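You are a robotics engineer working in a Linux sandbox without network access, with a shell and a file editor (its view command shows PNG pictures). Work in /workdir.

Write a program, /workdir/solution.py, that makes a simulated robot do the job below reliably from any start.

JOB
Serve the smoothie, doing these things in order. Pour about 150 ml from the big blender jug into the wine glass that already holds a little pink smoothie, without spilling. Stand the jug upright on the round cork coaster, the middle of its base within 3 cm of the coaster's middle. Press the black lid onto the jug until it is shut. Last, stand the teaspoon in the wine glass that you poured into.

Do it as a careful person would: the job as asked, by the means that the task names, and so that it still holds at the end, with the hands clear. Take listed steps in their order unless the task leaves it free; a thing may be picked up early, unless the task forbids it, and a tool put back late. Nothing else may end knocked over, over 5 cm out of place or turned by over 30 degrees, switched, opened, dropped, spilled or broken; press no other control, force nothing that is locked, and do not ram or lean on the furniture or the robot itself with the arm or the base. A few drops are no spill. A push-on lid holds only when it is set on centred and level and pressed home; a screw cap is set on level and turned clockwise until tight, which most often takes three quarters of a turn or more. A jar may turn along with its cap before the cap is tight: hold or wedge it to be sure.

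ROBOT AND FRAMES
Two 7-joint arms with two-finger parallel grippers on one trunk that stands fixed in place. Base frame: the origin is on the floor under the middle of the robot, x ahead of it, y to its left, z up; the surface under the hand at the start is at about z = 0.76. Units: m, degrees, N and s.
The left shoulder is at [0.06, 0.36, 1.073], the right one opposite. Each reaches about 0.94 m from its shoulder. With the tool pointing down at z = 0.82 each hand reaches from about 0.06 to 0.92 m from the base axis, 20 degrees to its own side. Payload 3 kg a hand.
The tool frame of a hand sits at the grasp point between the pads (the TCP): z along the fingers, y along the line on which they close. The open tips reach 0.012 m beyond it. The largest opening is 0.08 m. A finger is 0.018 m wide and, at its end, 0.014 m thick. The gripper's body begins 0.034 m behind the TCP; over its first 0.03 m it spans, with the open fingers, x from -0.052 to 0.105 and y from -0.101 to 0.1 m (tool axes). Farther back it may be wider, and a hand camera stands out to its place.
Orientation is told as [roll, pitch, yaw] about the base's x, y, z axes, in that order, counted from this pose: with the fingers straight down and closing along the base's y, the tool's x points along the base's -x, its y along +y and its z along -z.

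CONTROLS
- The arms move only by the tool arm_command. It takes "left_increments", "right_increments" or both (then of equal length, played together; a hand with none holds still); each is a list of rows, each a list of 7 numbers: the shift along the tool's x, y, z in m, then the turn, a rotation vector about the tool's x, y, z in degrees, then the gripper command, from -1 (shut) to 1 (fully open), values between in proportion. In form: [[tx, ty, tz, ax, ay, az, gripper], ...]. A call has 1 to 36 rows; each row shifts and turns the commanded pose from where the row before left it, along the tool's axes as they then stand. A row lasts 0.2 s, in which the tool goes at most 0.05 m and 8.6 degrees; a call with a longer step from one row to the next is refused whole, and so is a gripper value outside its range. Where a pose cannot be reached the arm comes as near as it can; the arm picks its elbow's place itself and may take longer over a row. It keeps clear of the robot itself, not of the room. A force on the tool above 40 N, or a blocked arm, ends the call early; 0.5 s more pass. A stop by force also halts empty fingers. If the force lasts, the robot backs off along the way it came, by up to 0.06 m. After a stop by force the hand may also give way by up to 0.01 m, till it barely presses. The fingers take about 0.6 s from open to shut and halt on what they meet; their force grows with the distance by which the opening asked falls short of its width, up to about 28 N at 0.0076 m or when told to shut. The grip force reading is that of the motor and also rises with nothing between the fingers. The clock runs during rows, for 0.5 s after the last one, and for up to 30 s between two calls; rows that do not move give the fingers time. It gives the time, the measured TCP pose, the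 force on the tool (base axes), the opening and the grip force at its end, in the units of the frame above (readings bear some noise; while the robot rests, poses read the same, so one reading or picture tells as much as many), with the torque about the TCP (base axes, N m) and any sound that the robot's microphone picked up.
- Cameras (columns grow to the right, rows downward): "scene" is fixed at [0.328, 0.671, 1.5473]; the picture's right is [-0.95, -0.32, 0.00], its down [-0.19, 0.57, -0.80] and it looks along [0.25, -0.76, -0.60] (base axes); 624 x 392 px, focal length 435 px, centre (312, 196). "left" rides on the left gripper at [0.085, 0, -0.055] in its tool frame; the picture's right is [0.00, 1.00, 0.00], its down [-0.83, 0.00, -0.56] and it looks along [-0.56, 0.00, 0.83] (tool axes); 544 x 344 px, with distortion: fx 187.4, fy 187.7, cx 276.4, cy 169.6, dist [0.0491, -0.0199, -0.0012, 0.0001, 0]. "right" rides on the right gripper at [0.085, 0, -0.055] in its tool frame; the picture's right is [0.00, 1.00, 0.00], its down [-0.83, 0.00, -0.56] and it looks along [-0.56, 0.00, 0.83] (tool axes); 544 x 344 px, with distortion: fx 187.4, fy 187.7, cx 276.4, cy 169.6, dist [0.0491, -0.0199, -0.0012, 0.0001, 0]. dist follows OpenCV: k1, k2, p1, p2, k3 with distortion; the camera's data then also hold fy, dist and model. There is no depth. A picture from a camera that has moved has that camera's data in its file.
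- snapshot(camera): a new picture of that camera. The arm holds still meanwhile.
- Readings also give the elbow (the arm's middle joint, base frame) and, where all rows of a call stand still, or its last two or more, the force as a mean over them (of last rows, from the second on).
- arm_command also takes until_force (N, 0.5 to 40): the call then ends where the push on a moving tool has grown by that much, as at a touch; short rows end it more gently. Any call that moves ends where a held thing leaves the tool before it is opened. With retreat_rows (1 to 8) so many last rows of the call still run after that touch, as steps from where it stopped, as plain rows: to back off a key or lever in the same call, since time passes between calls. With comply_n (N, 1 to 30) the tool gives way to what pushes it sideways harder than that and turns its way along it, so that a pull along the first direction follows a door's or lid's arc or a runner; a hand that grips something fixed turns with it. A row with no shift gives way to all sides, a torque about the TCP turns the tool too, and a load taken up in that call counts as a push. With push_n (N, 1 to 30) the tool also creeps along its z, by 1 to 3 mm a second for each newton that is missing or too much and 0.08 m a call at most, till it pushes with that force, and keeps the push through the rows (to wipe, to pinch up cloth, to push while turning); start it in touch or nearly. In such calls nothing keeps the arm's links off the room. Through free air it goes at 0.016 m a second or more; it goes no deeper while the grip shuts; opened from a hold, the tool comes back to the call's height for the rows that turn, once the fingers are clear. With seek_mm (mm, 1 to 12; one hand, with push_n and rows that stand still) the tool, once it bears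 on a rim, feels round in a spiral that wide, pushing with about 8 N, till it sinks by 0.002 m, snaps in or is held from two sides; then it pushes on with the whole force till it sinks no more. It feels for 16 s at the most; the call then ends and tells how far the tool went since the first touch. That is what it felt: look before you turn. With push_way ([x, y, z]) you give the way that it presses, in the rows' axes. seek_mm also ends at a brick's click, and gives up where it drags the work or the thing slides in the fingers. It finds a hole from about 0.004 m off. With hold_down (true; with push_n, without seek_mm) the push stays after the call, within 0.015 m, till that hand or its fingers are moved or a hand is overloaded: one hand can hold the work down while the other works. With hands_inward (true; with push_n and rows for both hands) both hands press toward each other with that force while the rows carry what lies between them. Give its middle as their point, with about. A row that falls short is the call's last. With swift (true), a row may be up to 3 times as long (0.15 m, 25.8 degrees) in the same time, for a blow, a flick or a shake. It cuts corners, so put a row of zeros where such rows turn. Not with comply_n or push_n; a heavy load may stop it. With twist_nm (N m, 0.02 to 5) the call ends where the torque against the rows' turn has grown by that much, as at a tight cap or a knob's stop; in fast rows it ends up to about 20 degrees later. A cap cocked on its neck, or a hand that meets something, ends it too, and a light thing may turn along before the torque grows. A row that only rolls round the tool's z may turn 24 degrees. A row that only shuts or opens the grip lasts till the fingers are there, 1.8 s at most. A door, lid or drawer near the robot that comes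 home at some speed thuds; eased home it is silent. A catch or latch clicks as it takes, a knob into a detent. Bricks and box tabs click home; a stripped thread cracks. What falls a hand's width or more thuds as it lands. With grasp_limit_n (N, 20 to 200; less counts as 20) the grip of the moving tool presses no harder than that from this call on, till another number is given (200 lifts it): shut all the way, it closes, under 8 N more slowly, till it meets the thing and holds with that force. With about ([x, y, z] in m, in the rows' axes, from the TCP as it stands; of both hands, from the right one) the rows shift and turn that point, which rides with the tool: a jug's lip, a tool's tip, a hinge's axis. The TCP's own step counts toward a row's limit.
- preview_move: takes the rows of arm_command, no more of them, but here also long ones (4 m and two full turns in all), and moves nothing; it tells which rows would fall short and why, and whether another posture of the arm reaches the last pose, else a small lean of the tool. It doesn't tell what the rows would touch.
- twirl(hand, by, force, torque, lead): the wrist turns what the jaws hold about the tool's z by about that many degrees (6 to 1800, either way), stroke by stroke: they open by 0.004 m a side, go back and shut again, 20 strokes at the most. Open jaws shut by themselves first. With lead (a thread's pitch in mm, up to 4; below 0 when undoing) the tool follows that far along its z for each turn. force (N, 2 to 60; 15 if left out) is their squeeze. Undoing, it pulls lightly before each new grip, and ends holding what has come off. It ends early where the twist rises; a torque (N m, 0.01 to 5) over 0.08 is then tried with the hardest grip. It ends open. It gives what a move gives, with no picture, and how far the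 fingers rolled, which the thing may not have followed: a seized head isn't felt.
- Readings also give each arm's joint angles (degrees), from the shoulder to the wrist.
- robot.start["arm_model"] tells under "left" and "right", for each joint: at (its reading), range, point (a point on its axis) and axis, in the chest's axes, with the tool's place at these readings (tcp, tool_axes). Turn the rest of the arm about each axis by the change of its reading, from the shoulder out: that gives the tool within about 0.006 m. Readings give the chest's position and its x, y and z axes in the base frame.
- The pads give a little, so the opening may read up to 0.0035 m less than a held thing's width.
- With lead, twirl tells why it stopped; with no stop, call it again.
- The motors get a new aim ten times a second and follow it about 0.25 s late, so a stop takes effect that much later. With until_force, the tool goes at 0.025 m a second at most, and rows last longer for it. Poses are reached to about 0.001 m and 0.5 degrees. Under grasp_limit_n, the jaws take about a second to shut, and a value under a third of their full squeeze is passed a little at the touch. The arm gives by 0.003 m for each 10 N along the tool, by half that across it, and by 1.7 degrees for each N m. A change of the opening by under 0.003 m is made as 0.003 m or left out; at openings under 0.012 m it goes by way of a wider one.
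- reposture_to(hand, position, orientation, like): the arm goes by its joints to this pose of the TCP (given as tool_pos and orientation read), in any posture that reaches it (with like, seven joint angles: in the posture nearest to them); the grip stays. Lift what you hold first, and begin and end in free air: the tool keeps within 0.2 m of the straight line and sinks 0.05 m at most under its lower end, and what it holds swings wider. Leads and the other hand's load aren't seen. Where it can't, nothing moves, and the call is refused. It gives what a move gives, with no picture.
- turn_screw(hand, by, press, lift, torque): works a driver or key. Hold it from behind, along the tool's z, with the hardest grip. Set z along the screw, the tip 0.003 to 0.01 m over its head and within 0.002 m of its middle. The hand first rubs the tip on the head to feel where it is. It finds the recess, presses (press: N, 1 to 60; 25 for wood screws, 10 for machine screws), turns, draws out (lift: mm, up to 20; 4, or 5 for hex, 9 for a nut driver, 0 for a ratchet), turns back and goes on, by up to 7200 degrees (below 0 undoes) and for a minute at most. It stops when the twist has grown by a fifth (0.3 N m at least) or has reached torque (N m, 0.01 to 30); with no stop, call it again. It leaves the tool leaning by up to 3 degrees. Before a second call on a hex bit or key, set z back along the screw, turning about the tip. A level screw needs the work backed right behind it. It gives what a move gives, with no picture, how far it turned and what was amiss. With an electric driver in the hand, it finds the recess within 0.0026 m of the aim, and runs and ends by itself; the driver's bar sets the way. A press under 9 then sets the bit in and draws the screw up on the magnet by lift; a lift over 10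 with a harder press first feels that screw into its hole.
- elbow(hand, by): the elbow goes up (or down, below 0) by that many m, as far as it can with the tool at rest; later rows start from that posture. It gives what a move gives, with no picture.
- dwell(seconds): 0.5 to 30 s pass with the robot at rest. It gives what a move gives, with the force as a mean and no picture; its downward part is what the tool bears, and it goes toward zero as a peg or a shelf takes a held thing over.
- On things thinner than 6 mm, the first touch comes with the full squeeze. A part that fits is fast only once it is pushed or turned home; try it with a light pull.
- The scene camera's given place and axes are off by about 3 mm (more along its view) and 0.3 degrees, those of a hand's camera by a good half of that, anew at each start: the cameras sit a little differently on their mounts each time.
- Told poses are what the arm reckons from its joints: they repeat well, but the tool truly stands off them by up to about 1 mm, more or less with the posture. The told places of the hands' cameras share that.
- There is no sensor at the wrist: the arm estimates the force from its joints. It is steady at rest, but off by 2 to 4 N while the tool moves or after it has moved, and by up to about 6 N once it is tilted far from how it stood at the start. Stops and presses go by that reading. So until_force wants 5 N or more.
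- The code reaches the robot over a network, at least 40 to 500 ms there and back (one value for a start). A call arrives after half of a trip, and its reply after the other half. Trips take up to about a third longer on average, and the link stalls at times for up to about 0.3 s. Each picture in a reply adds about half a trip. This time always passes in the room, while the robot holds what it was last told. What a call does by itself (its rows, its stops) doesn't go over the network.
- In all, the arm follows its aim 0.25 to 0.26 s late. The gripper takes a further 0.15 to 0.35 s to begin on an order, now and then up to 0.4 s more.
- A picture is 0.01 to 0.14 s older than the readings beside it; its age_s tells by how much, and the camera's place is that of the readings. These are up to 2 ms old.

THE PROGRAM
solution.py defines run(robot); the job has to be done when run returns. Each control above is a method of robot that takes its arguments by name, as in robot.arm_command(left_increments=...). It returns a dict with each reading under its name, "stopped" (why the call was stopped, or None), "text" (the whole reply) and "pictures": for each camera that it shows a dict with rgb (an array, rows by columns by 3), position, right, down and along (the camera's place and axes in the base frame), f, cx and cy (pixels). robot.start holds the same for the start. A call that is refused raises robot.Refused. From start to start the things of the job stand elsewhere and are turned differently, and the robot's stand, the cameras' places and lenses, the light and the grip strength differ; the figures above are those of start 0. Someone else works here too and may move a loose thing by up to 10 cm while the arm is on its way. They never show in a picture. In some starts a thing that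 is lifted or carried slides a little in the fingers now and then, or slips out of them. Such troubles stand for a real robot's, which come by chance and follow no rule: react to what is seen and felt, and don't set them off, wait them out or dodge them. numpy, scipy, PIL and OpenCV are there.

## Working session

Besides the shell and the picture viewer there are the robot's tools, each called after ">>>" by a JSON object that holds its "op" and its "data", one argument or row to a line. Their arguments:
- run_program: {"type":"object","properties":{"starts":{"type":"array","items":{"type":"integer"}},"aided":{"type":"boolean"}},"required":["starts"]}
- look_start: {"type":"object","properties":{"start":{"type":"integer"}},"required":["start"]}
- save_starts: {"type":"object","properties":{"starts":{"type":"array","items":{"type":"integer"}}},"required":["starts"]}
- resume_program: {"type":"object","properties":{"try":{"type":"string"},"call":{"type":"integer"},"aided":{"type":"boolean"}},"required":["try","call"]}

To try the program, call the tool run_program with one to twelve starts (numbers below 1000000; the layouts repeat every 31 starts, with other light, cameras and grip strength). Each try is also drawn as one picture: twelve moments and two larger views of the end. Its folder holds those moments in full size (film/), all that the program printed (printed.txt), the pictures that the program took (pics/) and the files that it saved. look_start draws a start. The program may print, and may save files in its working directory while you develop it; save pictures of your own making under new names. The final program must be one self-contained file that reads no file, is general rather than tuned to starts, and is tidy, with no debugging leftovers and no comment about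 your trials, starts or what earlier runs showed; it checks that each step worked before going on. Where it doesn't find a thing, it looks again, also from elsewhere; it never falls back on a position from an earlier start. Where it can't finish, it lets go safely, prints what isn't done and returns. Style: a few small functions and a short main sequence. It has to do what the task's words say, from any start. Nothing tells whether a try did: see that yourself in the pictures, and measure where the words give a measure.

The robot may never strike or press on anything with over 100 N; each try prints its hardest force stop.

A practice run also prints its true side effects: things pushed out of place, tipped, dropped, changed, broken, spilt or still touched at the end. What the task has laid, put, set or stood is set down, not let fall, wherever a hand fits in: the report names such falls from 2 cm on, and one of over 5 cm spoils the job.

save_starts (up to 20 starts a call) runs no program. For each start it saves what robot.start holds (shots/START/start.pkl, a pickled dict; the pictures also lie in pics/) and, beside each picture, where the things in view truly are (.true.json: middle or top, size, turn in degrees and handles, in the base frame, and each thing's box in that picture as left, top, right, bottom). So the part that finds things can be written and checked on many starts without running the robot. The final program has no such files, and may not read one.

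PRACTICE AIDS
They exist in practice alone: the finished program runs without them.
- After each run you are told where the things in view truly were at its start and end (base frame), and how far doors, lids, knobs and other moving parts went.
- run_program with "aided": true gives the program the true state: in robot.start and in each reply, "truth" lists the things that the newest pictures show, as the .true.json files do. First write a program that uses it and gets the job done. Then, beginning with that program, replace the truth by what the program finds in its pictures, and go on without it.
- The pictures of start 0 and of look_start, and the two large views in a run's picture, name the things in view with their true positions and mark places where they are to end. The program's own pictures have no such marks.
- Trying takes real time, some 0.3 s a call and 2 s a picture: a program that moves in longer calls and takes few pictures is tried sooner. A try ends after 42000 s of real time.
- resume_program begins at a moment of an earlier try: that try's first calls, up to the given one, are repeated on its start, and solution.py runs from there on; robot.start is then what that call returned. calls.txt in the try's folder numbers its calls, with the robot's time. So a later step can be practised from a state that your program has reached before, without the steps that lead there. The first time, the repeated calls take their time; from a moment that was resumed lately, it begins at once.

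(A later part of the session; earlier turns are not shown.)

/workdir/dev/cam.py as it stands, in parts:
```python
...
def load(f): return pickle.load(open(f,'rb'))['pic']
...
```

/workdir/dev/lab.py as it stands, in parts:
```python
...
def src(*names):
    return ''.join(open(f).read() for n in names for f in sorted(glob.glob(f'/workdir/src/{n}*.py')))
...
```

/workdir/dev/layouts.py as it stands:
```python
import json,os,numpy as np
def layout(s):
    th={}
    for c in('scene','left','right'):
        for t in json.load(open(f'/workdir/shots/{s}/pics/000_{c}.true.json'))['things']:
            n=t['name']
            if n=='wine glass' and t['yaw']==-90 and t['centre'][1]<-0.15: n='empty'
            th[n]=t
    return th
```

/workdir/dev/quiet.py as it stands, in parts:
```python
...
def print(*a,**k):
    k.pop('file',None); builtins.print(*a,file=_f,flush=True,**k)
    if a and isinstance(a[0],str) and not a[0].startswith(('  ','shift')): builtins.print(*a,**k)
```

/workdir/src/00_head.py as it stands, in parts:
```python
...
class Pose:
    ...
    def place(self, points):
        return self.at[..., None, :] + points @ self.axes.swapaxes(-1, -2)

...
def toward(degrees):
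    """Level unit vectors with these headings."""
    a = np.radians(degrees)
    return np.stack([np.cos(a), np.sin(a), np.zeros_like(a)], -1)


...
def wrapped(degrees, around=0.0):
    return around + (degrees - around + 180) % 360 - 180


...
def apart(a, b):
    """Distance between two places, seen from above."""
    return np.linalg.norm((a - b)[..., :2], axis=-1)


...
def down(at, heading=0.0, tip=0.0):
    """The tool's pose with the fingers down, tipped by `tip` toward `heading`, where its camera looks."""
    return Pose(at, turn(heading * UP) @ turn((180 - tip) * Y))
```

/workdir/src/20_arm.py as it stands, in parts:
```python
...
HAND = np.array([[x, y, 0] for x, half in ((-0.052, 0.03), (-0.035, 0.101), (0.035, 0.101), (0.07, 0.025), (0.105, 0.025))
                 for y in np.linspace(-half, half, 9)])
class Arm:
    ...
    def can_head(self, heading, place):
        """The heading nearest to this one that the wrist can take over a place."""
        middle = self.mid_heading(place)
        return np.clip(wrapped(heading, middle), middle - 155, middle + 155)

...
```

```bash
cd /workdir && cat src/40_steps.py
```

```text
# ---------------------------------------------------------------- looking around

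# x, y, z and heading for the left hand, and mirrored for the right: all out of the other arm's way
LOOKOUTS = [(0.34, 0.38, 1.32, -10), (0.62, 0.42, 1.25, -70), (0.3, 0.5, 1.2, -40), (0.5, 0.55, 1.3, -50)]


class Job:
    """The arms, and what is known so far."""

    def __init__(self, robot):
        self.arms = self.left, self.right = Arm(robot, "left"), Arm(robot, "right")
        self.jug = self.lid = None  # where they last stood on the table
        self.aloft = False  # whether the left hand has the jug
        self.level, self.wanted = A_LITTLE, None  # the height of the smoothie in the glass, and the ml to be in it

    def find_glass(self, views):
        """Find the glass, with the jug masked, which is just as pink."""
        jug = self.left.pose @ self.left.hold if self.aloft else self.jug
        for view in views:
            view.hide(jug.place(rings([0.055, 0.075], [0.0, 0.225])))
        return find_glass(views, self.level)

    def jug_in_place(self, *arms):
        """The jug's exact pose as these hands see it; None if it isn't about where it should be."""
        jug = find_jug([arm.look() for arm in arms], self.jug.at[2], self.jug)
        return jug if jug and apart(jug.at, self.jug.at) < 0.016 else None

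    def jug_posts(self):
        return [(self.jug.at, 0.066), (self.jug.at - 0.11 * self.jug.axes[:, 0], 0.022)]


def locate(arm, finder, name):
    """Find a thing with this hand's camera: from where it is, else from other places."""
    thing = finder([arm.look()])
    for x, y, z, heading in LOOKOUTS:
        if thing is None:
            arm.come(down([x, -arm.sign * y, z], -arm.sign * heading))
            thing = finder([arm.look()])
    if thing is None:
        raise Failed(f"the {name} was not found")
    return thing


def close_in(arm, finder, name, approach, thing=None):
    """Approach a thing and look again, till it is still as it was last seen."""
    thing = thing or locate(arm, finder, name)
    for _ in range(5):
        approach(thing)
        there, before, thing = arm.pose, thing, locate(arm, finder, name)
        distance, angle = before.gap(thing)
        if distance < 0.015 and angle < 10:
            if apart(there.at, arm.pose.at) > 0.01:
                approach(thing)
            return thing
    raise Failed(f"the {name} was never seen twice in one place")


def survey(left, right):
    """Look down on the middle of the table, to learn where there is room."""
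    right.look()
    right.park()
    for spot in ([0.48, 0.14, 1.3], [0.67, 0.1, 1.21]):
        left.come(down(spot, -10))
        left.look()


# ---------------------------------------------------------------- handling the jug

def side_grip(roll, skew):
    return Pose([-0.119, -0.003, 0.145], turn(-skew * UP) @ turn(-roll * Y) @ np.c_[UP, X, Y])


# Grips on the handle, in the jug's frame. The jug is too heavy to stay upright in a plain PINCH, which
# holds it only when tipped, near its balance; rolled fingers JAM the handle and carry it upright.
TOP_GRIP, PINCH, JAM = down([-0.1, 0, 0.2]), side_grip(5, 19), side_grip(40, 16)
LIP, TOE = np.array([0.069, 0, 0.225]), np.array([0.047, 0, 0])
BALANCE = 55  # the tilt at which the pinched jug leaves the table
CARRY = 0.995  # height of the jug's foot on its way
# Points that the jug needs free to stand and to tip over its toe.
SWEEP = np.r_[0.035 * ROUND[::6], [[x, y, z] for x in np.linspace(0.12, 0.24, 5)
                                   for y in np.linspace(-0.06, 0.06, 5) for z in (0.55 * x + 0.01, 0.18)]]


def handy(left, place, share=0.0):
    """A heading for the spout that suits the left arm at this place; shares of -1 and 1 are its limits."""
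    reach = left.reach(place)
    middle = left.bearing(place) + np.interp(reach, [0.4, 0.6, 0.8], [25, -8, -35])
    return middle + share * np.interp(reach, [0.63, 0.8], [25, 8])


def leaning(stand, tilt):
    """The jug's pose when it is tipped over its toe from a standing pose."""
    axes = stand.axes @ turn(tilt * Y)
    return Pose(stand.at + (stand.axes - axes) @ TOE, axes)


def tipping_place(job, glass):
    """A standing pose where the jug has room to tip: if it may be, the place it was lifted from."""
    left, right = job.arms
    places = np.r_[[job.jug.at], np.mgrid[0.42:0.68:0.02, -0.16:0.2:0.02, TABLE:TABLE:1j].reshape(3, -1).T]
    places, shares = np.repeat(places, 9, 0), np.tile(np.linspace(-1, 1, 9), len(places))
    stands = Pose(places, turn(handy(left, places, shares)[:, None] * UP))
    points = stands.place(SWEEP)
    room = np.max([view.room(points) for view in left.overviews + right.overviews], 0)
    room[apart(points, job.jug.at) < 0.045] = 1
    room = np.min([room, apart(points, glass.at) - 0.05, points[..., 1] + 0.26], (0, 2))
    away = apart(places, job.jug.at)
    best = np.argmax(np.minimum(room, 0.025) - 0.003 * shares ** 2 - 0.007 * (away > 0) - 0.005 * away)
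    print("PLACE", places[best], shares[best], room[best].round(3), room[:9].max().round(3))  # DEBUG
    return Pose(stands.at[best], stands.axes[best])


def over_handle(right, jug):
    grip = jug @ TOP_GRIP
    return down(grip.at + 0.1 * UP, right.can_head(jug.heading, grip.at))


def inspect_jug(job):
    """Find the standing jug's pose from close above."""
    left, right = job.arms
    floor = job.jug.at[2] if job.jug else TABLE
    left.park()
    job.jug = close_in(right, lambda views: find_jug(views, floor), "jug",
                       lambda jug: right.come(over_handle(right, jug)), job.jug)


def turn_jug(job):
    """Turn the jug where it stands, by the top of its handle, till the left hand can take it."""
    left, right = job.arms
    for _ in range(4):
        jug, wanted = job.jug, handy(left, job.jug.at)
        if handy(left, jug.at, -1.2) < jug.heading < handy(left, jug.at, 1.2):
            return
        hover = over_handle(right, jug)
        wanted = right.can_head(wanted, (standing(jug.at, wanted) @ TOP_GRIP).at)
        right.jaws(0.066)
        right.come(hover)
        if not right.feel(hover + -0.1 * UP, 8):
            right.jaws(0)
            if right.width > 0.012:
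                headings = np.linspace(right.can_head(jug.heading, hover.at), wanted, 36)
                right.go(*[standing(jug.at, heading) @ TOP_GRIP for heading in headings])
                job.jug = standing(jug.at, wanted)
        right.let_go(0.066)
        inspect_jug(job)
    raise Failed("the jug could not be turned")


def grasp_jug(job, grip, tilt):
    """Shut the left hand on the handle of the standing jug, for carrying it at this tilt."""
    def put_back():
        carry_over(job, job.jug, tilt)
        set_down(job, job.jug, tilt)

    left, right = job.arms
    for _ in range(4):
        turn_jug(job)
        right.park(job.jug.at)
        left.jaws(0.06)
        left.come((job.jug @ grip).backed(0.07))
        if seen := job.jug_in_place(left, right):
            left.go((seen @ grip).backed(0.05))
            if not left.feel(seen @ grip, 10):
                with suppress(Failed):
                    left.take(seen, (0.015, 0.05), put_back)
                    job.jug, job.aloft = seen, True
                    return
            left.let_go()
        inspect_jug(job)
    raise Failed("the jug's handle could not be grasped")


def see_held_jug(left, right):
    """Measure how the jug now hangs in the left hand."""
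    follow([left.look(), right.look()], left)


def carry_over(job, stand, tilt):
    """Raise the jug, and take it to high above a standing pose."""
    left, right = job.arms
    right.park(stand.at)
    held = left.pose @ left.hold
    above = leaning(Pose(at_height(stand.at, CARRY), stand.axes), tilt)
    left.carry(Pose(at_height(held.at, max(held.at[2], above.at[2])), held.axes), above, pace=0.6)


def lower_over(job, stand, tilt, height):
    see_held_jug(*job.arms)
    job.left.carry(leaning(stand + height * UP, tilt), pace=0.5)


def set_down(job, stand, tilt):
    """Lower the jug till its toe touches, right it, and let go."""
    left = job.left
    if (left.pose @ left.hold).at[2] > TABLE + 0.18:
        lower_over(job, stand, tilt, 0.1)
    lower_over(job, stand, tilt, 0.015)
    if not left.feel(left.pose + -0.04 * UP, 7):
        raise Failed("the jug did not touch down")
    if tilt:
        gap = (left.pose @ left.hold).place(TOE[None])[0, 2] - stand.at[2]
        left.carry(*[leaning(stand + s * gap * UP, s * tilt) for s in np.linspace(1, 0, 13)[1:]], pace=0.5)
    job.jug, job.aloft = stand, False
    left.let_go()


def pick_up_upright(job):
    left, right = job.arms
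    grasp_jug(job, JAM, 0)
    left.go(left.pose + 0.03 * UP, pace=0.15)
    see_held_jug(left, right)
    left.carry(Pose(at_height(job.jug.at, CARRY), job.jug.axes), pace=0.5)
    see_held_jug(left, right)


def pick_up_tipped(job):
    """Move the jug to where it has room, tip it over its toe till it hangs in balance, and lift it."""
    left, right = job.arms
    inspect_jug(job)
    for _ in range(3):
        pick_up_upright(job)
        stand = tipping_place(job, locate(right, job.find_glass, "glass"))
        carry_over(job, stand, 0)
        set_down(job, stand, 0)
        grasp_jug(job, PINCH, BALANCE)
        if apart(job.jug.at, stand.at) < 0.02:
            left.carry(*[leaning(job.jug, tilt) for tilt in np.linspace(0, BALANCE, 13)[1:]], pace=0.5)
            return carry_over(job, job.jug, BALANCE)
        job.aloft = False
        left.let_go()
    raise Failed("the jug did not stay where it was put")


def stand_jug(job):
    """Right the jug on the bare table, as that would drag the coaster, and carry it there upright."""
    def stand_on(coaster):
        return standing(coaster.at, handy(left, coaster.at))

    def approach(coaster):
        carry_over(job, stand_on(coaster), 0)
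        right.come(right.watching(coaster.at, stand_on(coaster).heading - 45, 0.3, 1.13, 20))
        lower_over(job, stand_on(coaster), 0, 0.1)

    left, right = job.arms
    if job.aloft:
        left.put_back()
    else:
        inspect_jug(job)
    for _ in range(3):
        pick_up_upright(job)
        coaster = close_in(right, find_coaster, "coaster", approach)
        set_down(job, stand_on(coaster), 0)
        inspect_jug(job)
        print("JUG OFF COASTER", job.jug.at - coaster.at)  # DEBUG
        if apart(job.jug.at, coaster.at) < 0.018:
            return
    raise Failed("the jug would not stand on the coaster")


# ---------------------------------------------------------------- pouring

SERVING = 150  # ml
# The lip holds the smoothie back, and then lets it go in a gush that only tipping back cuts off.
GUSH = 40  # ml a second
DASH = 7  # degrees of tipping back


def spouting(glass, heading, tilt):
    """The jug's pose with its lip just over the glass."""
    axes = standing(glass.at, heading, tilt).axes
    lip = glass.at - 0.012 * toward(heading) + (0.222 + 0.001 * max(0.0, 70 - tilt)) * UP
    return Pose(lip - axes @ LIP, axes)


def pouring_heading(left, glass):
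    return left.bearing(glass.at) + np.interp(left.reach(glass.at), [0.87, 0.96], [-14, -28])


def dash(left, shift, further, seconds):
    """Shift the jug, tip it about its lip, wait, and tip it back to `further` degrees beyond where it was."""
    steps = [0] + [(DASH + further) / 4] * 4 + [0] * round(seconds / 0.2) + [-DASH / 2] * 2 + [0] * 2
    rows = np.c_[np.zeros((len(steps), 3)), np.outer(steps, left.hold.axes[:, 1])]
    rows[0, :3] = shift @ left.pose.axes
    if stopped := left.command(rows, about=left.hold.place(LIP[None])[0].tolist())["stopped"]:
        raise Failed(f"the pouring hand was {stopped}")


def pour_dashes(job, glass, heading):
    """Pour in dashes, each a little steeper and too short to overshoot, for as long as the glass is there."""
    left, right = job.arms
    for _ in range(24):
        views = [left.look(), right.look()]
        follow(views, left)
        if not (seen := measure_glass(views[1], glass, job.level)):
            return
        glass, job.level = seen
        job.wanted = job.wanted or millilitres(job.level) + SERVING
        held, missing = left.pose @ left.hold, job.wanted - millilitres(job.level)
        miss = (spouting(glass, heading, held.tilt).place(LIP[None]) - held.place(LIP[None]))[0]
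        print("POUR tilt %.1f missing %.0f miss" % (held.tilt, missing), (miss * 1000).round())  # DEBUG
        if missing < 10 or held.tilt > 90:
            return
        if np.linalg.norm(miss) > 0.018:
            left.carry(spouting(glass, heading, held.tilt), pace=0.3)
        else:
            dash(left, 0.7 * miss, np.clip(missing / 25, 2, 4), np.clip(missing / GUSH - 0.5, 0, 2))


def pour(job):
    def approach(glass):
        heading = pouring_heading(left, glass)
        right.park(glass.at)
        left.carry(spouting(glass, heading, 58) + 0.11 * UP, pace=0.6)
        right.come(right.watching(glass.at, heading - 62, 0.21, 1.09, 50))

    left, right = job.arms
    if not job.jug:
        survey(left, right)
    pick_up_tipped(job)
    for _ in range(3):
        glass = close_in(right, job.find_glass, "glass", approach)
        heading = pouring_heading(left, glass)
        for height in (0.04, 0.0):
            see_held_jug(left, right)
            left.carry(spouting(glass, heading, 60) + height * UP, pace=0.5)
        pour_dashes(job, glass, heading)
        left.carry(spouting(glass, heading, 60), spouting(glass, heading, 58) + 0.02 * UP, pace=0.5)
        if job.wanted and millilitres(job.level) > job.wanted - 20:
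            return
    raise Failed("too little came out of the jug")


# ---------------------------------------------------------------- the lid

KNOB = 0.035  # height of the grip on the knob over the lid's foot
ON_RIM = 0.223  # the lid's height over the jug's foot when it is caught on the rim
PROBES = np.r_[np.zeros((1, 3)), 0.003 * ROUND[::6], 0.006 * ROUND[::3]]


def take_lid(job):
    def approach(lid):
        left.rise(1.06)
        left.come(left.roomiest(lid.at + 0.13 * UP, 0, 90, job.jug_posts() + [(glass.at, 0.04)]))

    left = job.left
    left.park()
    glass = locate(left, job.find_glass, "glass")
    left.jaws(0.08)
    job.lid = close_in(left, find_lid, "lid", approach)
    grip = Pose(job.lid.at + KNOB * UP, left.pose.axes)
    left.go(grip + 0.08 * UP)
    left.ease(grip)
    left.take(job.lid, (0.034, 0.044), lambda: left.lay_down(grip))
    left.rise(1.1)


def press_lid(left, seat):
    """Lower the lid toward this pose, and press it if it sinks in; tells whether it snapped shut."""
    left.rise(seat.at[2] + KNOB + 0.012)
    left.carry(seat + 0.01 * UP)
    left.heard = ""
    left.feel((seat + -0.02 * UP) @ left.hold.inverse(), 8)
    if not left.holding:
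        raise Failed("the lid left the fingers")
    sunk = seat.at[2] - (left.pose @ left.hold).at[2]
    if sunk > 0.003:
        left.command([np.zeros(6)] * 15, push_n=30)
    print("LID sunk %.4f" % sunk, ((left.pose @ left.hold).at - seat.at).round(4), left.heard)  # DEBUG
    return "snap" in left.heard


def sight_rim(job):
    """The jug's exact pose, seen from where the lid goes on; if it has left the coaster, it is put back."""
    left, right = job.arms
    for _ in range(2):
        left.park()
        right.come(right.watching(job.jug.at, -100, 0.24, 1.14, 25))
        left.come(down(job.jug.at + 0.33 * UP))
        if jug := job.jug_in_place(left, right):
            return jug
        stand_jug(job)
    raise Failed("the jug does not stay on the coaster")


def shut_jug(job):
    """Hold the lid over the jug, and try it at and around the middle till it snaps shut."""
    left, right = job.arms
    middle = sight_rim(job).at
    middle = middle - 0.0015 * toward(left.bearing(middle))  # the arm gives way outward as it presses
    take_lid(job)
    left.carry(standing(at_height(middle, 1.065), 0), standing(middle + (ON_RIM + 0.04) * UP, 0))
    if not job.jug_in_place(right):
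        raise Failed("the jug has been moved")
    follow([left.look()], left, LID, [0.005, 0, 0, 0, 0, 0])
    print("LID hold", left.hold.at.round(4))  # DEBUG
    if not any(press_lid(left, standing(middle + probe + ON_RIM * UP, 0)) for probe in PROBES):
        raise Failed("the lid did not snap shut")
    left.let_go(0.08)
    left.park()


# ---------------------------------------------------------------- the spoon

HANDOVER = down([0.52, 0, 1.15], 80, 50)
SPOON_END = np.array([-0.053, 0, 0.011])  # where the left hand takes over, in the right hand's frame
SPOON_REACH = 0.128  # from there to the tip of the bowl
LEAN = 10  # degrees off the upright at which the spoon goes into the glass


def take_spoon(job):
    def grip_for(spoon):
        return right.roomiest(spoon.place(np.array([[0.005, 0, 0.0135]]))[0], spoon.heading, 48, posts)

    def approach(spoon):
        posts.extend((at, 0.036) for at in find_glassware(right.overviews[-1], spoon.at))
        right.rise(1.0)
        right.come(grip_for(spoon) + 0.1 * UP)

    right, posts = job.right, job.jug_posts()
    right.park()
    right.jaws(0.05)
    spoon = close_in(right, find_spoon, "spoon", approach, find_spoon([right.look()]) or find_spoon([job.left.look()]))
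    grip = Pose(grip_for(spoon).at, right.pose.axes)
    print("SPOON skew", round(wrapped(grip.heading - spoon.heading)), [p[0].round(3) for p in posts[2:]])  # DEBUG
    right.go(grip + 0.09 * UP)
    if right.feel(grip, 7) and right.pose.at[2] > grip.at[2] + 0.004:
        raise Failed("the hand met something on its way to the spoon")
    right.take(spoon, (0.001, 0.012), lambda: right.lay_down(grip))
    return spoon


def hand_over_spoon(job, spoon, tip):
    """Pass the spoon to the left hand, so that it hangs nearly upright when that hand is tipped by `tip`."""
    left, right = job.arms
    end = down(HANDOVER.place(SPOON_END[None])[0], 80, 50 - 90 - tip + LEAN)
    right.come(HANDOVER)
    left.jaws(0.04)
    left.come(end.backed(0.06))
    left.go(end, pace=0.4)
    left.take(spoon, (0.001, 0.014), lambda: left.lay_down(down(job.lid.at + [-0.06, 0, 0.07], 0, 50 - tip + LEAN)))
    right.let_go(0.048)
    left.go(left.pose + [0, 0.15, 0.06])
    right.park()


def stand_spoon(job):
    def dipped(glass, height):
        """The left hand's pose with the spoon's tip at this height, in line with the glass."""
        heading = left.bearing(glass.at)
        along = down(glass.at, heading, LEAN).axes[:, 2]
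        return down(glass.at + height * UP - SPOON_REACH * along, heading + 180, -tip)

    def approach(glass):
        short = -(tip - 10) / 800 * toward(left.bearing(glass.at))  # so that the fingers don't hide the glass
        left.come(dipped(glass, 0.3) + short, 1.25)
        left.go(dipped(glass, 0.26) + short, pace=0.5)

    left, right = job.arms
    left.park()
    glass = locate(left, job.find_glass, "glass")
    tip = np.interp(left.reach(glass.at), [0.74, 0.95], [10, 57])
    hand_over_spoon(job, take_spoon(job), tip)
    glass = close_in(left, job.find_glass, "glass", approach, glass)
    left.go(dipped(glass, 0.22), dipped(glass, 0.125), pace=0.3)
    left.feel(dipped(glass, 0.1), 5)
    left.let_go(0.04)
    left.jaws(0.08)
    left.park(glass.at)
    locate(left, job.find_glass, "glass")
    if find_spoon([left.look()]) or find_spoon([right.look()]):
        raise Failed("the spoon lies on the table")


# ---------------------------------------------------------------- the job

STEPS = [(pour, "pouring 150 ml into the glass"), (stand_jug, "standing the jug on the coaster"),
         (shut_jug, "pressing the lid on"), (stand_spoon, "standing the spoon in the glass")]


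def recover(job):
    """Put back what the hands still hold, and get them clear."""
    for arm in sorted(job.arms, key=lambda arm: arm.holding):
        with suppress(Failed, arm.robot.Refused):
            if arm.holding:
                arm.put_back()
            elif arm.pose.at[2] < CLEAR - 0.01 or arm.width < 0.03:
                arm.let_go()
            arm.park()
    job.aloft = job.aloft and job.left.holding


def attempt(step, job):
    for _ in range(3):
        try:
            step(job)
            return True
        except (Failed, job.left.robot.Refused) as trouble:
            print(f"Trouble: {trouble}.")
            recover(job)
    return False


def run(robot):
    job = Job(robot)
    for done, (step, _) in enumerate(STEPS):
        if not attempt(step, job):
            print("Not done: " + "; ".join(name for _, name in STEPS[done:]) + ".")
            return
    print("The smoothie is served.")
```

```bash
cd /workdir && ls runs | tail -8 && cat dev/show.sh dev/v1.py dev/v4.py && cat runs/041_start52/printed.txt | tail -30 && wc -l runs/041_start52/calls.txt && cat dev/log.py dev/quiet.py dev/peek.py
```

```text
040_start42
040_start50
040_start52
040_start59
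041_start42
041_start45
041_start52
041_start60
#!/bin/bash
# show.sh run [from] [to]: compact log
awk -v a=${2:-0} -v b=${3:-9999} '{ if ($0 ~ /^ +[0-9]+ +[0-9.]+ /) n=$1; if (n+0>=a && n+0<=b) print }' /workdir/runs/$1/full.txt | sed -E 's/>go>command//; s/>command//; s/([a-z_]+>)+([a-z_]+>[a-z_]+) /\2 /; s/, / /g; s/STOP stopped in row/STOP/' | cut -c1-${W:-175}
from lab import *
run=sys.argv[1]; pats=sys.argv[2].split(','); ims=[]
for e in load_run(run):
    if any((p==str(e['n'])) if p.isdigit() else (p in e['where']) for p in pats): ims.append(label(cv2.imread(e['file']),'%d %s %s'%(e['n'],e['cam'],e['where'][-40:])))
grid(ims[-int(sys.argv[4]) if len(sys.argv)>4 else 0:],int(sys.argv[3]) if len(sys.argv)>3 else 3)
from lab import *
run=sys.argv[1]; names=sys.argv[2].split(','); last={}
for e in load_run(run):
    for t in e['pic']['truth'] or []:
        if any(n in t['name'] for n in names):
            k=t['name']+str(t['yaw']==-90 and t['centre'][1]<-0.15); v=(t['centre'],t['yaw'],t.get('tilt'))
            if last.get(k)!=v: print(e['n'],e['cam'],e['where'][-45:],t['name'],*v); last[k]=v
PLACE [ 0.48 -0.02  0.76] 0.0 0.029 0.0
POUR tilt 59.9 missing 150 miss [-1.  2. -0.]
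POUR tilt 63.4 missing 125 miss [ 0.  2. -5.]
POUR tilt 67.0 missing 63 miss [-0.  2. -7.]
POUR tilt 69.6 missing 25 miss [-2. -1. -4.]
POUR tilt 71.5 missing 2 miss [ 1. -0. -2.]
JUG OFF COASTER [0.0017 0.0005 0.    ]
LID hold [-0.0012  0.0003  0.0353]
LID sunk 0.0101 [ 0.0018 -0.0005 -0.0135] snap
SPOON skew 9 [array([ 0.717, -0.343,  0.76 ])]
Trouble: the right hand's fingers did not shut on what they should.
Trouble: the right hand met something on its way.
Trouble: the right hand met something on its way.
Not done: standing the spoon in the glass.
228 runs/041_start52/calls.txt

# ---- practice only: logging
import pickle, sys, traceback
np.set_printoptions(precision=4, suppress=True, linewidth=200)
LOG=[]; ARMS={}; NCALL=[0]
def _stack(): return '>'.join(f.name for f in traceback.extract_stack() if f.name not in('<module>','_stack','call','look','run','_run','<lambda>','<listcomp>') and 'solution' in f.filename)
class Spy:
    def __init__(s,r): s.r=r; s.start=r.start; s.Refused=r.Refused; s.last=r.start
    def __getattr__(s,n):
        def call(**kw):
            NCALL[0]+=1
            try: r=getattr(s.r,n)(**kw)
            except s.r.Refused as e: print('REFUSED',NCALL[0],n,e,str(kw)[:0]); raise
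            s.last={**s.last,**r}
            if n=='snapshot':
                p=r['pictures'][kw['camera']]; p['truth']=r.get('truth'); p['n']=NCALL[0]
                LOG.append(dict(n=NCALL[0],cam=kw['camera'],where=_stack(),r={k:v for k,v in s.last.items() if k not in('pictures','text','arm_model')},pic={k:v for k,v in p.items() if k!='rgb'},shift=ARMS[kw['camera']].shift if kw['camera'] in ARMS else None,hold=None if 'left' not in ARMS or ARMS['left'].hold is None else (ARMS['left'].hold.at,ARMS['left'].hold.axes)))
            elif n!='preview_move':
                h=kw.get('hand') or ('right' if 'right_increments' in kw else 'left')
                print('  %3d %5.1f'%(NCALL[0],r['time']),_stack(),h[0],len(kw.get(h+'_increments',[])),'p',r[h+'_tool_pos'],'q',[round(x) for x in r[h+'_joint angles']],'F',r[h+'_contact_force'],'w',r[h+'_gripper_width'],r[h+'_gripper_force'],r.get('stopped') and 'STOP '+r['stopped'][:70] or '',r.get('heard') and 'HEARD %s'%r['heard'] or '')
            return r
        return call
_init=Arm.__init__
def _i(s,robot,side): _init(s,robot,side); ARMS[side]=s; print('shift',side,s.shift)
Arm.__init__=_i
_run=run
def run(robot):
    try: _run(Spy(robot))
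    except Exception as e: print('FAILED',repr(e)); traceback.print_exc(file=sys.stdout)
    finally: pickle.dump(LOG,open('log.pkl','wb'))
FIT=[0]
def believed(pose,fit,least):
    FIT[0]=fit; name=sys._getframe(1).f_code.co_name; p=pose[0] if isinstance(pose,tuple) else pose
    print('      %s fit %.2f'%(name,fit),'' if fit>least else 'NO',p.at.round(3),'%.0f'%p.heading)
    return pose if fit>least else None

import builtins
_f=open('full.txt','w')
def print(*a,**k):
    k.pop('file',None); builtins.print(*a,file=_f,flush=True,**k)
    if a and isinstance(a[0],str) and not a[0].startswith(('  ','shift')): builtins.print(*a,**k)

_let=Arm.let_go
def _let2(s,*a):
    if sys._getframe(1).f_code.co_name=='stand_spoon': s.look()
    _let(s,*a)
Arm.let_go=_let2
```

```bash
cd /workdir && OMP_NUM_THREADS=1 python3 dev/v4.py 041_start52 teaspoon 2>&1 | tail -20; tail -70 runs/041_start52/full.txt | cut -c1-200
```

```text
1 right attempt>pour>survey teaspoon [0.559, -0.289, 0.767] 69.0 0
213 left attempt>stand_spoon>locate teaspoon [0.626, -0.258, 0.767] 73.0 18
JUG OFF COASTER [0.0017 0.0005 0.    ]
  165 301.9 attempt>shut_jug>sight_rim>come>rise>go>command r 4 p [0.5336, 0.1549, 1.1804] q [50, 29, -4, 61, 2, 90, 80] F [-1.4, -0.5, -0.5] w 0.0663 0.0  
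  166 306.2 attempt>shut_jug>sight_rim>come>swing r 0 p [0.6054, -0.1049, 1.1799] q [20, 0, -1, 108, 24, 62, -70] F [0.8, -1.0, -0.8] w 0.0663 0.2  
  167 307.3 attempt>shut_jug>sight_rim>come>go>command r 2 p [0.6044, -0.1048, 1.14] q [20, 0, 0, 112, 26, 57, -72] F [0.0, -0.3, 1.2] w 0.0663 0.1  
  168 309.7 attempt>shut_jug>sight_rim>come>swing l 0 p [0.6474, 0.1309, 1.1797] q [22, 13, -1, 86, 0, 81, 21] F [0.2, -0.2, 0.5] w 0.0601 0.1  
  169 310.9 attempt>shut_jug>sight_rim>come>go>command l 3 p [0.6458, 0.1317, 1.0969] q [22, 13, 0, 98, 0, 69, 21] F [-1.1, 0.4, -0.8] w 0.0601 0.0  
      find_jug fit 0.64  [0.646 0.131 0.766] -32
  172 313.1 attempt>shut_jug>take_lid>park>come>rise>go>command l 3 p [0.6461, 0.1324, 1.1793] q [22, 12, 0, 86, 0, 81, 21] F [-0.3, 0.2, 0.2] w 0.0601 0.0  
  173 315.3 attempt>shut_jug>take_lid>park>come>swing l 0 p [0.3998, 0.4803, 1.2201] q [-18, -36, -1, 131, 0, 85, -39] F [-0.8, -0.3, -1.0] w 0.0601 0.1  
      find_glass fit 0.71  [0.922 0.253 0.76 ] 0
  175 317.9 attempt>shut_jug>take_lid>jaws>command l 1 p [0.4001, 0.4801, 1.22] q [-18, -36, -1, 131, 0, 85, -39] F [-0.5, 0.4, -0.3] w 0.08 0.1  
      find_lid fit 0.60  [0.528 0.304 0.76 ] 0
  177 319.9 attempt>shut_jug>take_lid>close_in>approach>come>swing l 0 p [0.5278, 0.3042, 1.1801] q [5, -16, 2, 120, 0, 76, -23] F [0.2, 0.4, -0.8] w 0.08 0.1  
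  178 327.8 attempt>shut_jug>take_lid>close_in>approach>come>ease>feel>command l 36 p [0.5276, 0.3037, 1.0036] q [5, -8, 2, 138, 1, 50, -24] F [-0.1, -0.3, -0.8] w 0.08 0.0  
  179 333.0 attempt>shut_jug>take_lid>close_in>approach>come>ease>feel>command l 23 p [0.5268, 0.3032, 0.8905] q [5, 5, 2, 143, 0, 32, -23] F [-0.3, 0.0, 0.1] w 0.08 0.0  
      find_lid fit 0.66  [0.526 0.303 0.76 ] 0
  181 334.3 attempt>shut_jug>take_lid>go>command l 1 p [0.5255, 0.3026, 0.8752] q [5, 7, 2, 143, 0, 30, -24] F [-0.8, 1.4, -0.3] w 0.08 0.1  
  182 338.4 attempt>shut_jug>take_lid>ease>feel>command l 17 p [0.526, 0.3023, 0.7952] q [5, 20, 2, 142, -1, 18, -22] F [0.1, 0.2, -0.3] w 0.08 0.1  
  183 340.4 attempt>shut_jug>take_lid>take>jaws>command l 1 p [0.526, 0.3023, 0.7953] q [5, 20, 2, 142, -1, 18, -22] F [0.0, 0.3, -0.3] w 0.039 39.5  
  184 342.6 attempt>shut_jug>take_lid>rise>go>command l 8 p [0.5246, 0.3024, 1.1002] q [5, -15, 2, 130, 1, 64, -24] F [-0.7, 0.0, -1.9] w 0.039 39.0  
  185 344.8 attempt>shut_jug>carry>go>command l 7 p [0.6453, 0.1309, 1.0647] q [12, 14, 10, 101, -2, 65, -7] F [-0.3, 1.0, -1.6] w 0.039 38.6  
      find_jug fit 0.65  [0.645 0.13  0.766] -33
LID hold [-0.0012  0.0003  0.0353]
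  188 346.4 attempt>shut_jug><genexpr>>press_lid>carry>go>command l 1 p [0.6439, 0.1323, 1.0347] q [12, 16, 10, 104, -3, 61, -7] F [-0.1, 0.2, 0.1] w 0.039 38.8  
  189 348.4 attempt>shut_jug><genexpr>>press_lid>feel>command l 7 p [0.6439, 0.1323, 1.0142] q [12, 17, 10, 105, -3, 58, -7] F [0.7, -0.4, 0.3] w 0.039 39.0 STOP stopped in row 7 (left hand): the forc
  190 352.1 attempt>shut_jug><genexpr>>press_lid>command l 15 p [0.645, 0.1318, 1.0108] q [12, 17, 10, 106, -3, 57, -6] F [-5.8, 1.9, 29.7] w 0.0378 34.0  HEARD snap
LID sunk 0.0101 [ 0.0018 -0.0005 -0.0135] snap
  191 354.4 attempt>shut_jug>_let2>let_go>jaws>command l 1 p [0.6454, 0.1318, 1.0108] q [12, 17, 10, 106, -3, 57, -6] F [0.4, 0.5, 2.5] w 0.0796 0.1  
  192 355.8 attempt>shut_jug>_let2>let_go>go>command l 4 p [0.6438, 0.1322, 1.0636] q [12, 14, 10, 101, -3, 65, -7] F [-1.0, 0.4, -0.7] w 0.0796 0.0  
  193 356.7 attempt>shut_jug>_let2>let_go>go>command l 1 p [0.6449, 0.1328, 1.0797] q [12, 13, 10, 100, -2, 66, -7] F [0.1, -0.4, -0.8] w 0.0796 0.2  
  194 358.0 attempt>shut_jug>park>come>rise>go>command l 3 p [0.6444, 0.1329, 1.181] q [12, 12, 10, 88, -2, 80, -7] F [-0.3, 0.2, 0.1] w 0.0796 0.0  
  195 360.2 attempt>shut_jug>park>come>swing l 0 p [0.3996, 0.4807, 1.2198] q [-18, -36, -1, 131, 0, 85, -39] F [-0.6, 0.7, 0.2] w 0.0796 0.1  
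      find_glass fit 0.73  [0.921 0.254 0.76 ] 0
  197 362.5 attempt>stand_spoon>take_spoon>park>come>rise>go>command r 2 p [0.6042, -0.1043, 1.1798] q [20, -1, 0, 108, 24, 62, -70] F [0.4, -0.5, -0.6] w 0.0663 0.1  
  198 364.6 attempt>stand_spoon>take_spoon>park>come>swing r 0 p [0.3996, -0.4804, 1.2206] q [-18, -36, -1, 130, 0, 85, -39] F [0.1, 0.5, -0.8] w 0.0663 0.0  
  199 365.9 attempt>stand_spoon>take_spoon>jaws>command r 1 p [0.3996, -0.4799, 1.2205] q [-18, -36, -1, 130, 0, 85, -39] F [-0.1, 0.6, -0.4] w 0.0503 0.1  
      find_spoon fit 0.76  [ 0.559 -0.285  0.76 ] -113
  201 371.2 attempt>stand_spoon>take_spoon>close_in>approach>come>swing r 0 p [0.5575, -0.2886, 1.1801] q [-7, -11, 14, 114, 3, 76, 108] F [-0.4, -0.5, -0.6] w 0.0503 0.0  
  202 379.0 attempt>stand_spoon>take_spoon>close_in>approach>come>ease>feel>command r 36 p [0.5574, -0.2891, 1.0043] q [-6, -3, 14, 132, 1, 50, 109] F [0.2, 0.0, -0.3] w 0.0503 0.1  
  203 384.9 attempt>stand_spoon>take_spoon>close_in>approach>come>ease>feel>command r 26 p [0.5576, -0.2889, 0.8771] q [-5, 12, 13, 137, -5, 32, 113] F [0.3, -0.1, 1.8] w 0.0503 0.1  
  204 385.8 attempt>stand_spoon>take_spoon>close_in>approach>come>go>command r 1 p [0.5576, -0.2889, 0.8729] q [-5, 12, 13, 137, -5, 32, 114] F [-0.4, -1.1, 1.1] w 0.0503 0.2  
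      find_spoon fit 0.85  [ 0.561 -0.286  0.76 ] -111
SPOON skew 9 [array([ 0.717, -0.343,  0.76 ])]
  206 387.3 attempt>stand_spoon>take_spoon>go>command r 1 p [0.5596, -0.2906, 0.8631] q [-5, 14, 12, 137, -6, 30, 114] F [0.0, -0.9, 0.1] w 0.0503 0.1  
  207 391.6 attempt>stand_spoon>take_spoon>feel>command r 18 p [0.5586, -0.2906, 0.7733] q [15, 27, -6, 135, 8, 19, 104] F [0.8, 0.1, -0.3] w 0.0503 0.0  
  208 393.2 attempt>stand_spoon>take_spoon>take>jaws>command r 1 p [0.5586, -0.2904, 0.7734] q [15, 27, -6, 135, 8, 19, 104] F [0.7, -0.1, -0.2] w 0.0 30.2  
Trouble: the right hand's fingers did not shut on what they should.
  209 394.5 attempt>recover>_let2>let_go>jaws>command r 1 p [0.5585, -0.2904, 0.7734] q [15, 27, -6, 135, 8, 19, 104] F [0.8, 0.0, -0.2] w 0.0597 0.0  
  210 395.9 attempt>recover>_let2>let_go>go>command r 4 p [0.5588, -0.2906, 0.8433] q [18, 16, -9, 137, 5, 28, 106] F [0.1, 1.2, -1.2] w 0.0597 0.0  
  211 398.5 attempt>recover>park>come>rise>go>command r 9 p [0.5574, -0.2905, 1.1799] q [18, -11, -9, 115, -2, 76, 112] F [-1.3, -0.1, -2.0] w 0.0597 0.1  
  212 402.9 attempt>recover>park>come>swing r 0 p [0.3996, -0.4794, 1.2199] q [-18, -36, -1, 131, 0, 85, -39] F [0.3, 0.6, -1.4] w 0.0597 0.1  
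      find_glass fit 0.71  [0.922 0.254 0.76 ] 0
  214 405.3 attempt>stand_spoon>take_spoon>jaws>command r 1 p [0.3997, -0.4795, 1.22] q [-18, -36, -1, 131, 0, 85, -39] F [0.4, 0.5, -1.4] w 0.0499 0.1  
      find_spoon fit 0.58  [ 0.628 -0.252  0.76 ] -111
  216 410.6 attempt>stand_spoon>take_spoon>close_in>approach>come>swing r 0 p [0.6264, -0.2562, 1.1801] q [12, 2, -2, 99, 0, 78, 97] F [0.0, -1.1, -0.9] w 0.0499 0.1  
  217 418.4 attempt>stand_spoon>take_spoon>close_in>approach>come>ease>feel>command r 36 p [0.6267, -0.2561, 1.0035] q [18, 9, -8, 118, 2, 54, 96] F [0.0, 0.4, 0.3] w 0.0499 0.1  
  218 422.8 attempt>stand_spoon>take_spoon>close_in>approach>come>ease>feel>command r 26 p [0.6276, -0.2564, 0.9249] q [18, 16, -8, 121, 3, 43, 95] F [-0.3, 1.7, -1.1] w 0.0499 0.0 STOP stopped in row
  219 426.1 attempt>stand_spoon>take_spoon>close_in>approach>come>ease>go>command r 13 p [0.6269, -0.2556, 1.1791] q [18, 3, -8, 99, 0, 79, 97] F [-0.3, 0.2, -1.9] w 0.0499 0.1  
Trouble: the right hand met something on its way.
  220 430.1 attempt>recover>park>come>swing r 0 p [0.4, -0.4798, 1.2201] q [-18, -36, -1, 131, -1, 85, -39] F [0.2, 1.4, -1.2] w 0.0499 0.0  
      find_glass fit 0.71  [0.922 0.253 0.76 ] 0
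  222 432.2 attempt>stand_spoon>take_spoon>jaws>command r 1 p [0.3997, -0.4795, 1.2205] q [-18, -36, -1, 131, -1, 85, -39] F [0.2, 1.1, -1.0] w 0.0499 0.0  
      find_spoon fit 0.53  [ 0.63  -0.247  0.76 ] -110
  224 437.6 attempt>stand_spoon>take_spoon>close_in>approach>come>swing r 0 p [0.6276, -0.2514, 1.18] q [13, 3, -3, 99, 0, 78, 101] F [0.2, -0.4, 0.7] w 0.0499 0.1  
  225 445.4 attempt>stand_spoon>take_spoon>close_in>approach>come>ease>feel>command r 36 p [0.628, -0.2513, 1.0034] q [18, 9, -8, 117, 2, 54, 100] F [0.3, -0.6, 0.0] w 0.0499 0.1  
  226 449.9 attempt>stand_spoon>take_spoon>close_in>approach>come>ease>feel>command r 26 p [0.6288, -0.2514, 0.9251] q [18, 16, -7, 121, 3, 43, 99] F [0.1, -0.9, -0.4] w 0.0499 0.1 STOP stopped in row
  227 453.1 attempt>stand_spoon>take_spoon>close_in>approach>come>ease>go>command r 13 p [0.6276, -0.252, 1.1795] q [18, 3, -7, 99, 0, 78, 100] F [-0.4, -1.0, 0.7] w 0.0499 0.1  
Trouble: the right hand met something on its way.
  228 457.3 attempt>recover>park>come>swing r 0 p [0.4, -0.4802, 1.2199] q [-18, -36, -1, 130, 0, 85, -39] F [0.2, -0.5, -0.8] w 0.0499 0.0  
Not done: standing the spoon in the glass.
```

```bash
cd /workdir && OMP_NUM_THREADS=1 python3 dev/v1.py 041_start52 200,205,215,223 2 && ls runs/041_start52 runs/041_start52/film && cat dev/lab.py && sed -n 205,210p runs/041_start52/calls.txt | cut -c1-300
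```

```text
runs/041_start52:
calls.txt
film
film.png
full.txt
log.pkl
pics
printed.txt
solution.py

runs/041_start52/film:
00_0s.png
01_28s.png
02_52s.png
03_86s.png
04_105s.png
05_141s.png
06_174s.png
07_217s.png
08_259s.png
09_328s.png
10_385s.png
11_457s.png
import sys,pickle,json,glob,os; sys.path.insert(0,'/workdir/dev')
import numpy as np, cv2
np.set_printoptions(precision=4, suppress=True, linewidth=200)
from cam import tile
from layouts import layout
def src(*names):
    return ''.join(open(f).read() for n in names for f in sorted(glob.glob(f'/workdir/src/{n}*.py')))
def start(s): return pickle.load(open(f'/workdir/shots/{s}/start.pkl','rb'))
def canvas(v,k=2): return cv2.resize(v.picture['rgb'][...,::-1],None,fx=k,fy=k,interpolation=cv2.INTER_CUBIC)
def dots(im,v,P,col=(0,255,0),k=2,r=1):
    for u in v.pixels(np.asarray(P,float).reshape(-1,3)):
        if np.all(np.abs(u)<3000): cv2.circle(im,tuple(int(round(a)) for a in (u+0.5)*k-0.5),r,col,-1)
    return im
def start_view(G,st,h):
    from scipy.spatial.transform import Rotation
    P=G['Pose'](st[h+'_tool_pos'],Rotation.from_euler('xyz',st[h+'_orientation'],degrees=True).as_matrix()@np.diag([-1.,1,-1])); w=st[h+'_gripper_width']
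    v=G['View'](st['pictures'][h],P.axes@G['camera_shift'](st['pictures'][h],P,w)); v.hide_gripper(P,w); return v
def load_run(name):
    d=f'/workdir/runs/{name}'; L=pickle.load(open(d+'/log.pkl','rb'))
    F=sorted(f for f in glob.glob(d+'/pics/*.png') if not os.path.basename(f).startswith('000'))
    F=F[len(F)-len(L):]
    for e,f in zip(L,F):
        assert e['cam'] in f,(f,e['cam']); e['file']=f; e['run']=name
    return L
def pose_of(G,r,h):
    from scipy.spatial.transform import Rotation
    return G['Pose'](r[h+'_tool_pos'],Rotation.from_euler('xyz',r[h+'_orientation'],degrees=True).as_matrix()@np.diag([-1.,1,-1]))
def view_of(G,e,hide=True):
    p=dict(e['pic']); p['rgb']=cv2.imread(e['file'])[...,::-1]; h=e['cam']
    if h=='scene': return G['View'](p)
    P=pose_of(G,e['r'],h); v=G['View'](p,P.axes@e['shift']); v.tool=P
    if hide: v.hide_gripper(P,e['r'][h+'_gripper_width'])
    return v
def grid(ims,cols,out='a'):
    h=max(i.shape[0] for i in ims); w=max(i.shape[1] for i in ims); M=np.zeros((-(-len(ims)//cols)*h,cols*w,3),np.uint8)
    for k,i in enumerate(ims): r,c=divmod(k,cols); M[r*h:r*h+i.shape[0],c*w:c*w+i.shape[1]]=i
    cv2.imwrite(f'/workdir/v/{out}.png',M)
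def label(im,t):
    im=np.ascontiguousarray(im); cv2.putText(im,str(t),(3,14),0,0.5,(0,255,255),1); return im
205 385.9 s snapshot
206 387.3 s arm_command
207 391.6 s arm_command
208 393.2 s arm_command
209 394.5 s arm_command
210 395.9 s arm_command
```

View /workdir/v/a.png

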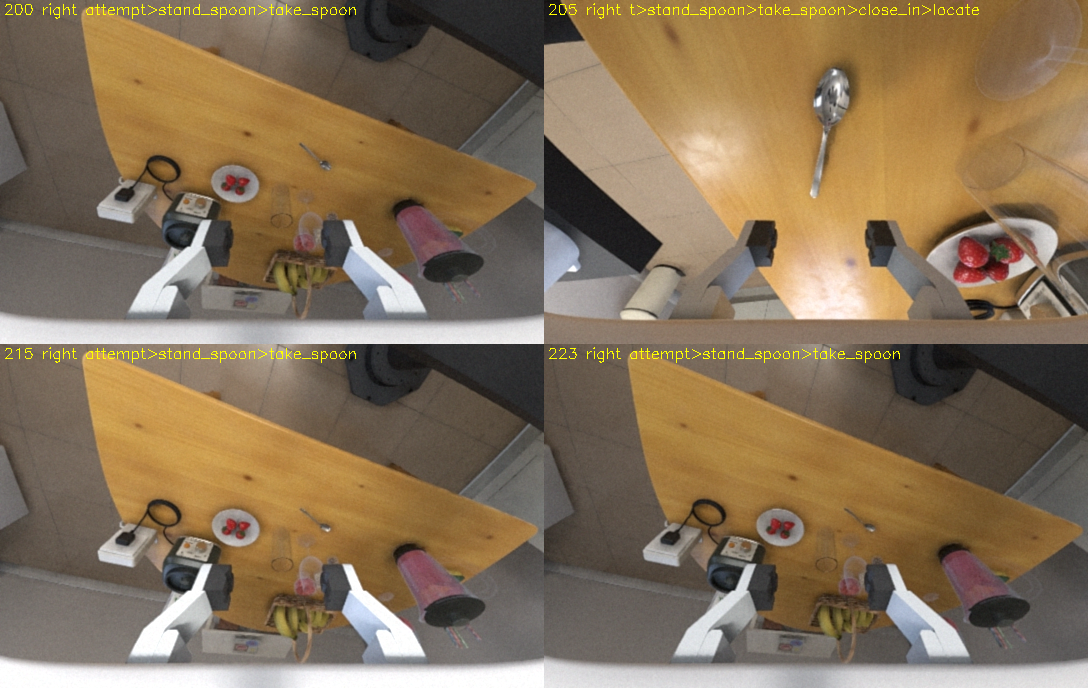

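```bash
cd /workdir && cat dev/layouts.py | head -30 && cat shots/21/pics/000_right.true.json | python3 -c "
import json,sys
d=json.load(sys.stdin)
for t in (d if isinstance(d,list) else d['things']): print({k:v for k,v in t.items() if k!='box'})" | cut -c1-260; ls shots | wc -l
```

```text
import json,os,numpy as np
def layout(s):
    th={}
    for c in('scene','left','right'):
        for t in json.load(open(f'/workdir/shots/{s}/pics/000_{c}.true.json'))['things']:
            n=t['name']
            if n=='wine glass' and t['yaw']==-90 and t['centre'][1]<-0.15: n='empty'
            th[n]=t
    return th
{'name': 'blender jug', 'centre': [0.62, -0.081, 0.873], 'size': [0.205, 0.143, 0.225], 'yaw': 90.0, 'tilt': 0, 'foot_top_z': [0.76, 0.985], 'handles': [[0.62, -0.169, 0.915]]}
{'name': 'wine glass', 'centre': [0.919, 0.254, 0.86], 'size': [0.077, 0.077, 0.2], 'yaw': 26.0, 'tilt': 0, 'foot_top_z': [0.76, 0.959]}
{'name': 'coaster', 'centre': [0.646, 0.132, 0.763], 'size': [0.1, 0.1, 0.006], 'yaw': 166.0, 'tilt': 0, 'foot_top_z': [0.76, 0.766]}
{'name': 'teaspoon', 'centre': [0.559, -0.289, 0.767], 'size': [0.14, 0.029, 0.014], 'yaw': 69.0, 'tilt': 0, 'foot_top_z': [0.76, 0.774], 'handles': [[0.552, -0.307, 0.767]]}
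{'name': 'wine glass', 'centre': [0.725, -0.245, 0.86], 'size': [0.077, 0.077, 0.2], 'yaw': -90.0, 'tilt': 0, 'foot_top_z': [0.76, 0.959]}
{'name': 'tall glass', 'centre': [0.72, -0.345, 0.835], 'size': [0.064, 0.062, 0.15], 'yaw': -90.0, 'tilt': 0, 'foot_top_z': [0.76, 0.91]}
40
```

```bash
cd /workdir/dev && cat > s1.py <<'E'
from lab import *
G={}; exec(src('00','10','20','30','35'),G); globals().update(G)
class A(Arm):
    def __init__(s): s.side='right'; s.sign=1
R=A()
def room(place,heading,slack,posts):
    hs=R.can_head(np.arange(0,360,3.),place); sk=abs(wrapped(hs-heading))
    hands=down(place,hs[:,None]).place(HAND)
    r=np.min([apart(hands,at).min(1)-rad for at,rad in posts],0)
    return r[sk<=slack].max(initial=-1)
rng=np.random.default_rng(0); res=[]
for s in range(31):
    L=layout(s); sp=np.array(L['teaspoon']['centre']); h=L['teaspoon']['yaw']+180
    c=np.array(L['coaster']['centre'])
    posts=[(np.array(L['empty']['centre']),0.038),(np.array(L['tall glass']['centre']),0.032),(c,0.066),(c-0.11*toward(np.array(-25.)),0.022)]
    def both(p,slack): return max(room(p+0.005*toward(np.array(h)),hh,slack,posts) for hh in (h,))
    def either(p,slack): return max(room(p+d*toward(np.array(h)),hh,slack,posts) for hh in (h,h+180) for d in (-0.045,0.005,0.055))
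    out=[]
    for k in range(60):
        p=sp+rng.uniform(0.04,0.1)*toward(np.array(rng.uniform(0,360)))
        if min(apart(p+d*toward(np.array(h)),at)-r for at,r in posts for d in(-0.06,0,0.06))<0.02: continue
        out.append([both(p,48)<0,both(p,55)<0,either(p,48)<0,room(p,h,180,posts)<0])
    print(s,sp[:2],round(wrapped(h)),L['empty']['centre'][:2],L['tall glass']['centre'][:2],c[:2],'%.3f %.3f'%(both(sp,5),both(sp,48)),np.mean(out,0).round(2)); res+=out
print(np.mean(res,0))
E
OMP_NUM_THREADS=1 python3 s1.py
```

```text
Traceback (most recent call last):
  File "/workdir/dev/s1.py", line 15, in <module>
    posts=[(np.array(L['empty']['centre']),0.038),(np.array(L['tall glass']['centre']),0.032),(c,0.066),(c-0.11*toward(np.array(-25.)),0.022)]
                                                            ~^^^^^^^^^^^^^^
KeyError: 'tall glass'
```

```bash
cd /workdir/dev && python3 - <<'E'
from layouts import layout
for s in range(31):
    L=layout(s); print(s,[(k,L[k]['centre'][:2]) for k in L if k in('empty','tall glass')],[k for k in L if k not in('empty','tall glass','blender jug','wine glass','coaster','teaspoon')])
E
```

```text
0 [('empty', [0.675, -0.295])] []
1 [] []
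2 [('empty', [0.725, -0.245])] []
3 [('empty', [0.725, -0.245])] []
4 [('empty', [0.675, -0.245]), ('tall glass', [0.67, -0.345])] ['shot glass of chia seeds', 'paper straw']
5 [] []
6 [('empty', [0.675, -0.295])] []
7 [('empty', [0.725, -0.295])] []
8 [('empty', [0.725, -0.295])] []
9 [('empty', [0.675, -0.195])] []
10 [('empty', [0.725, -0.295])] []
11 [] []
12 [('empty', [0.675, -0.295]), ('tall glass', [0.67, -0.395])] []
13 [('empty', [0.725, -0.245])] []
14 [('empty', [0.725, -0.245])] ['blender lid']
15 [('empty', [0.675, -0.295]), ('tall glass', [0.67, -0.395])] []
16 [] []
17 [] []
18 [] []
19 [('empty', [0.725, -0.245]), ('tall glass', [0.72, -0.345])] []
20 [('empty', [0.675, -0.195]), ('tall glass', [0.67, -0.295])] []
21 [('empty', [0.725, -0.245]), ('tall glass', [0.72, -0.345])] []
22 [] []
23 [('empty', [0.675, -0.195])] []
24 [('empty', [0.725, -0.245])] []
25 [] []
26 [('empty', [0.725, -0.245]), ('tall glass', [0.72, -0.345])] []
27 [('empty', [0.725, -0.245])] []
28 [('empty', [0.725, -0.245])] []
29 [('empty', [0.675, -0.245]), ('tall glass', [0.67, -0.345])] []
30 [] []
```

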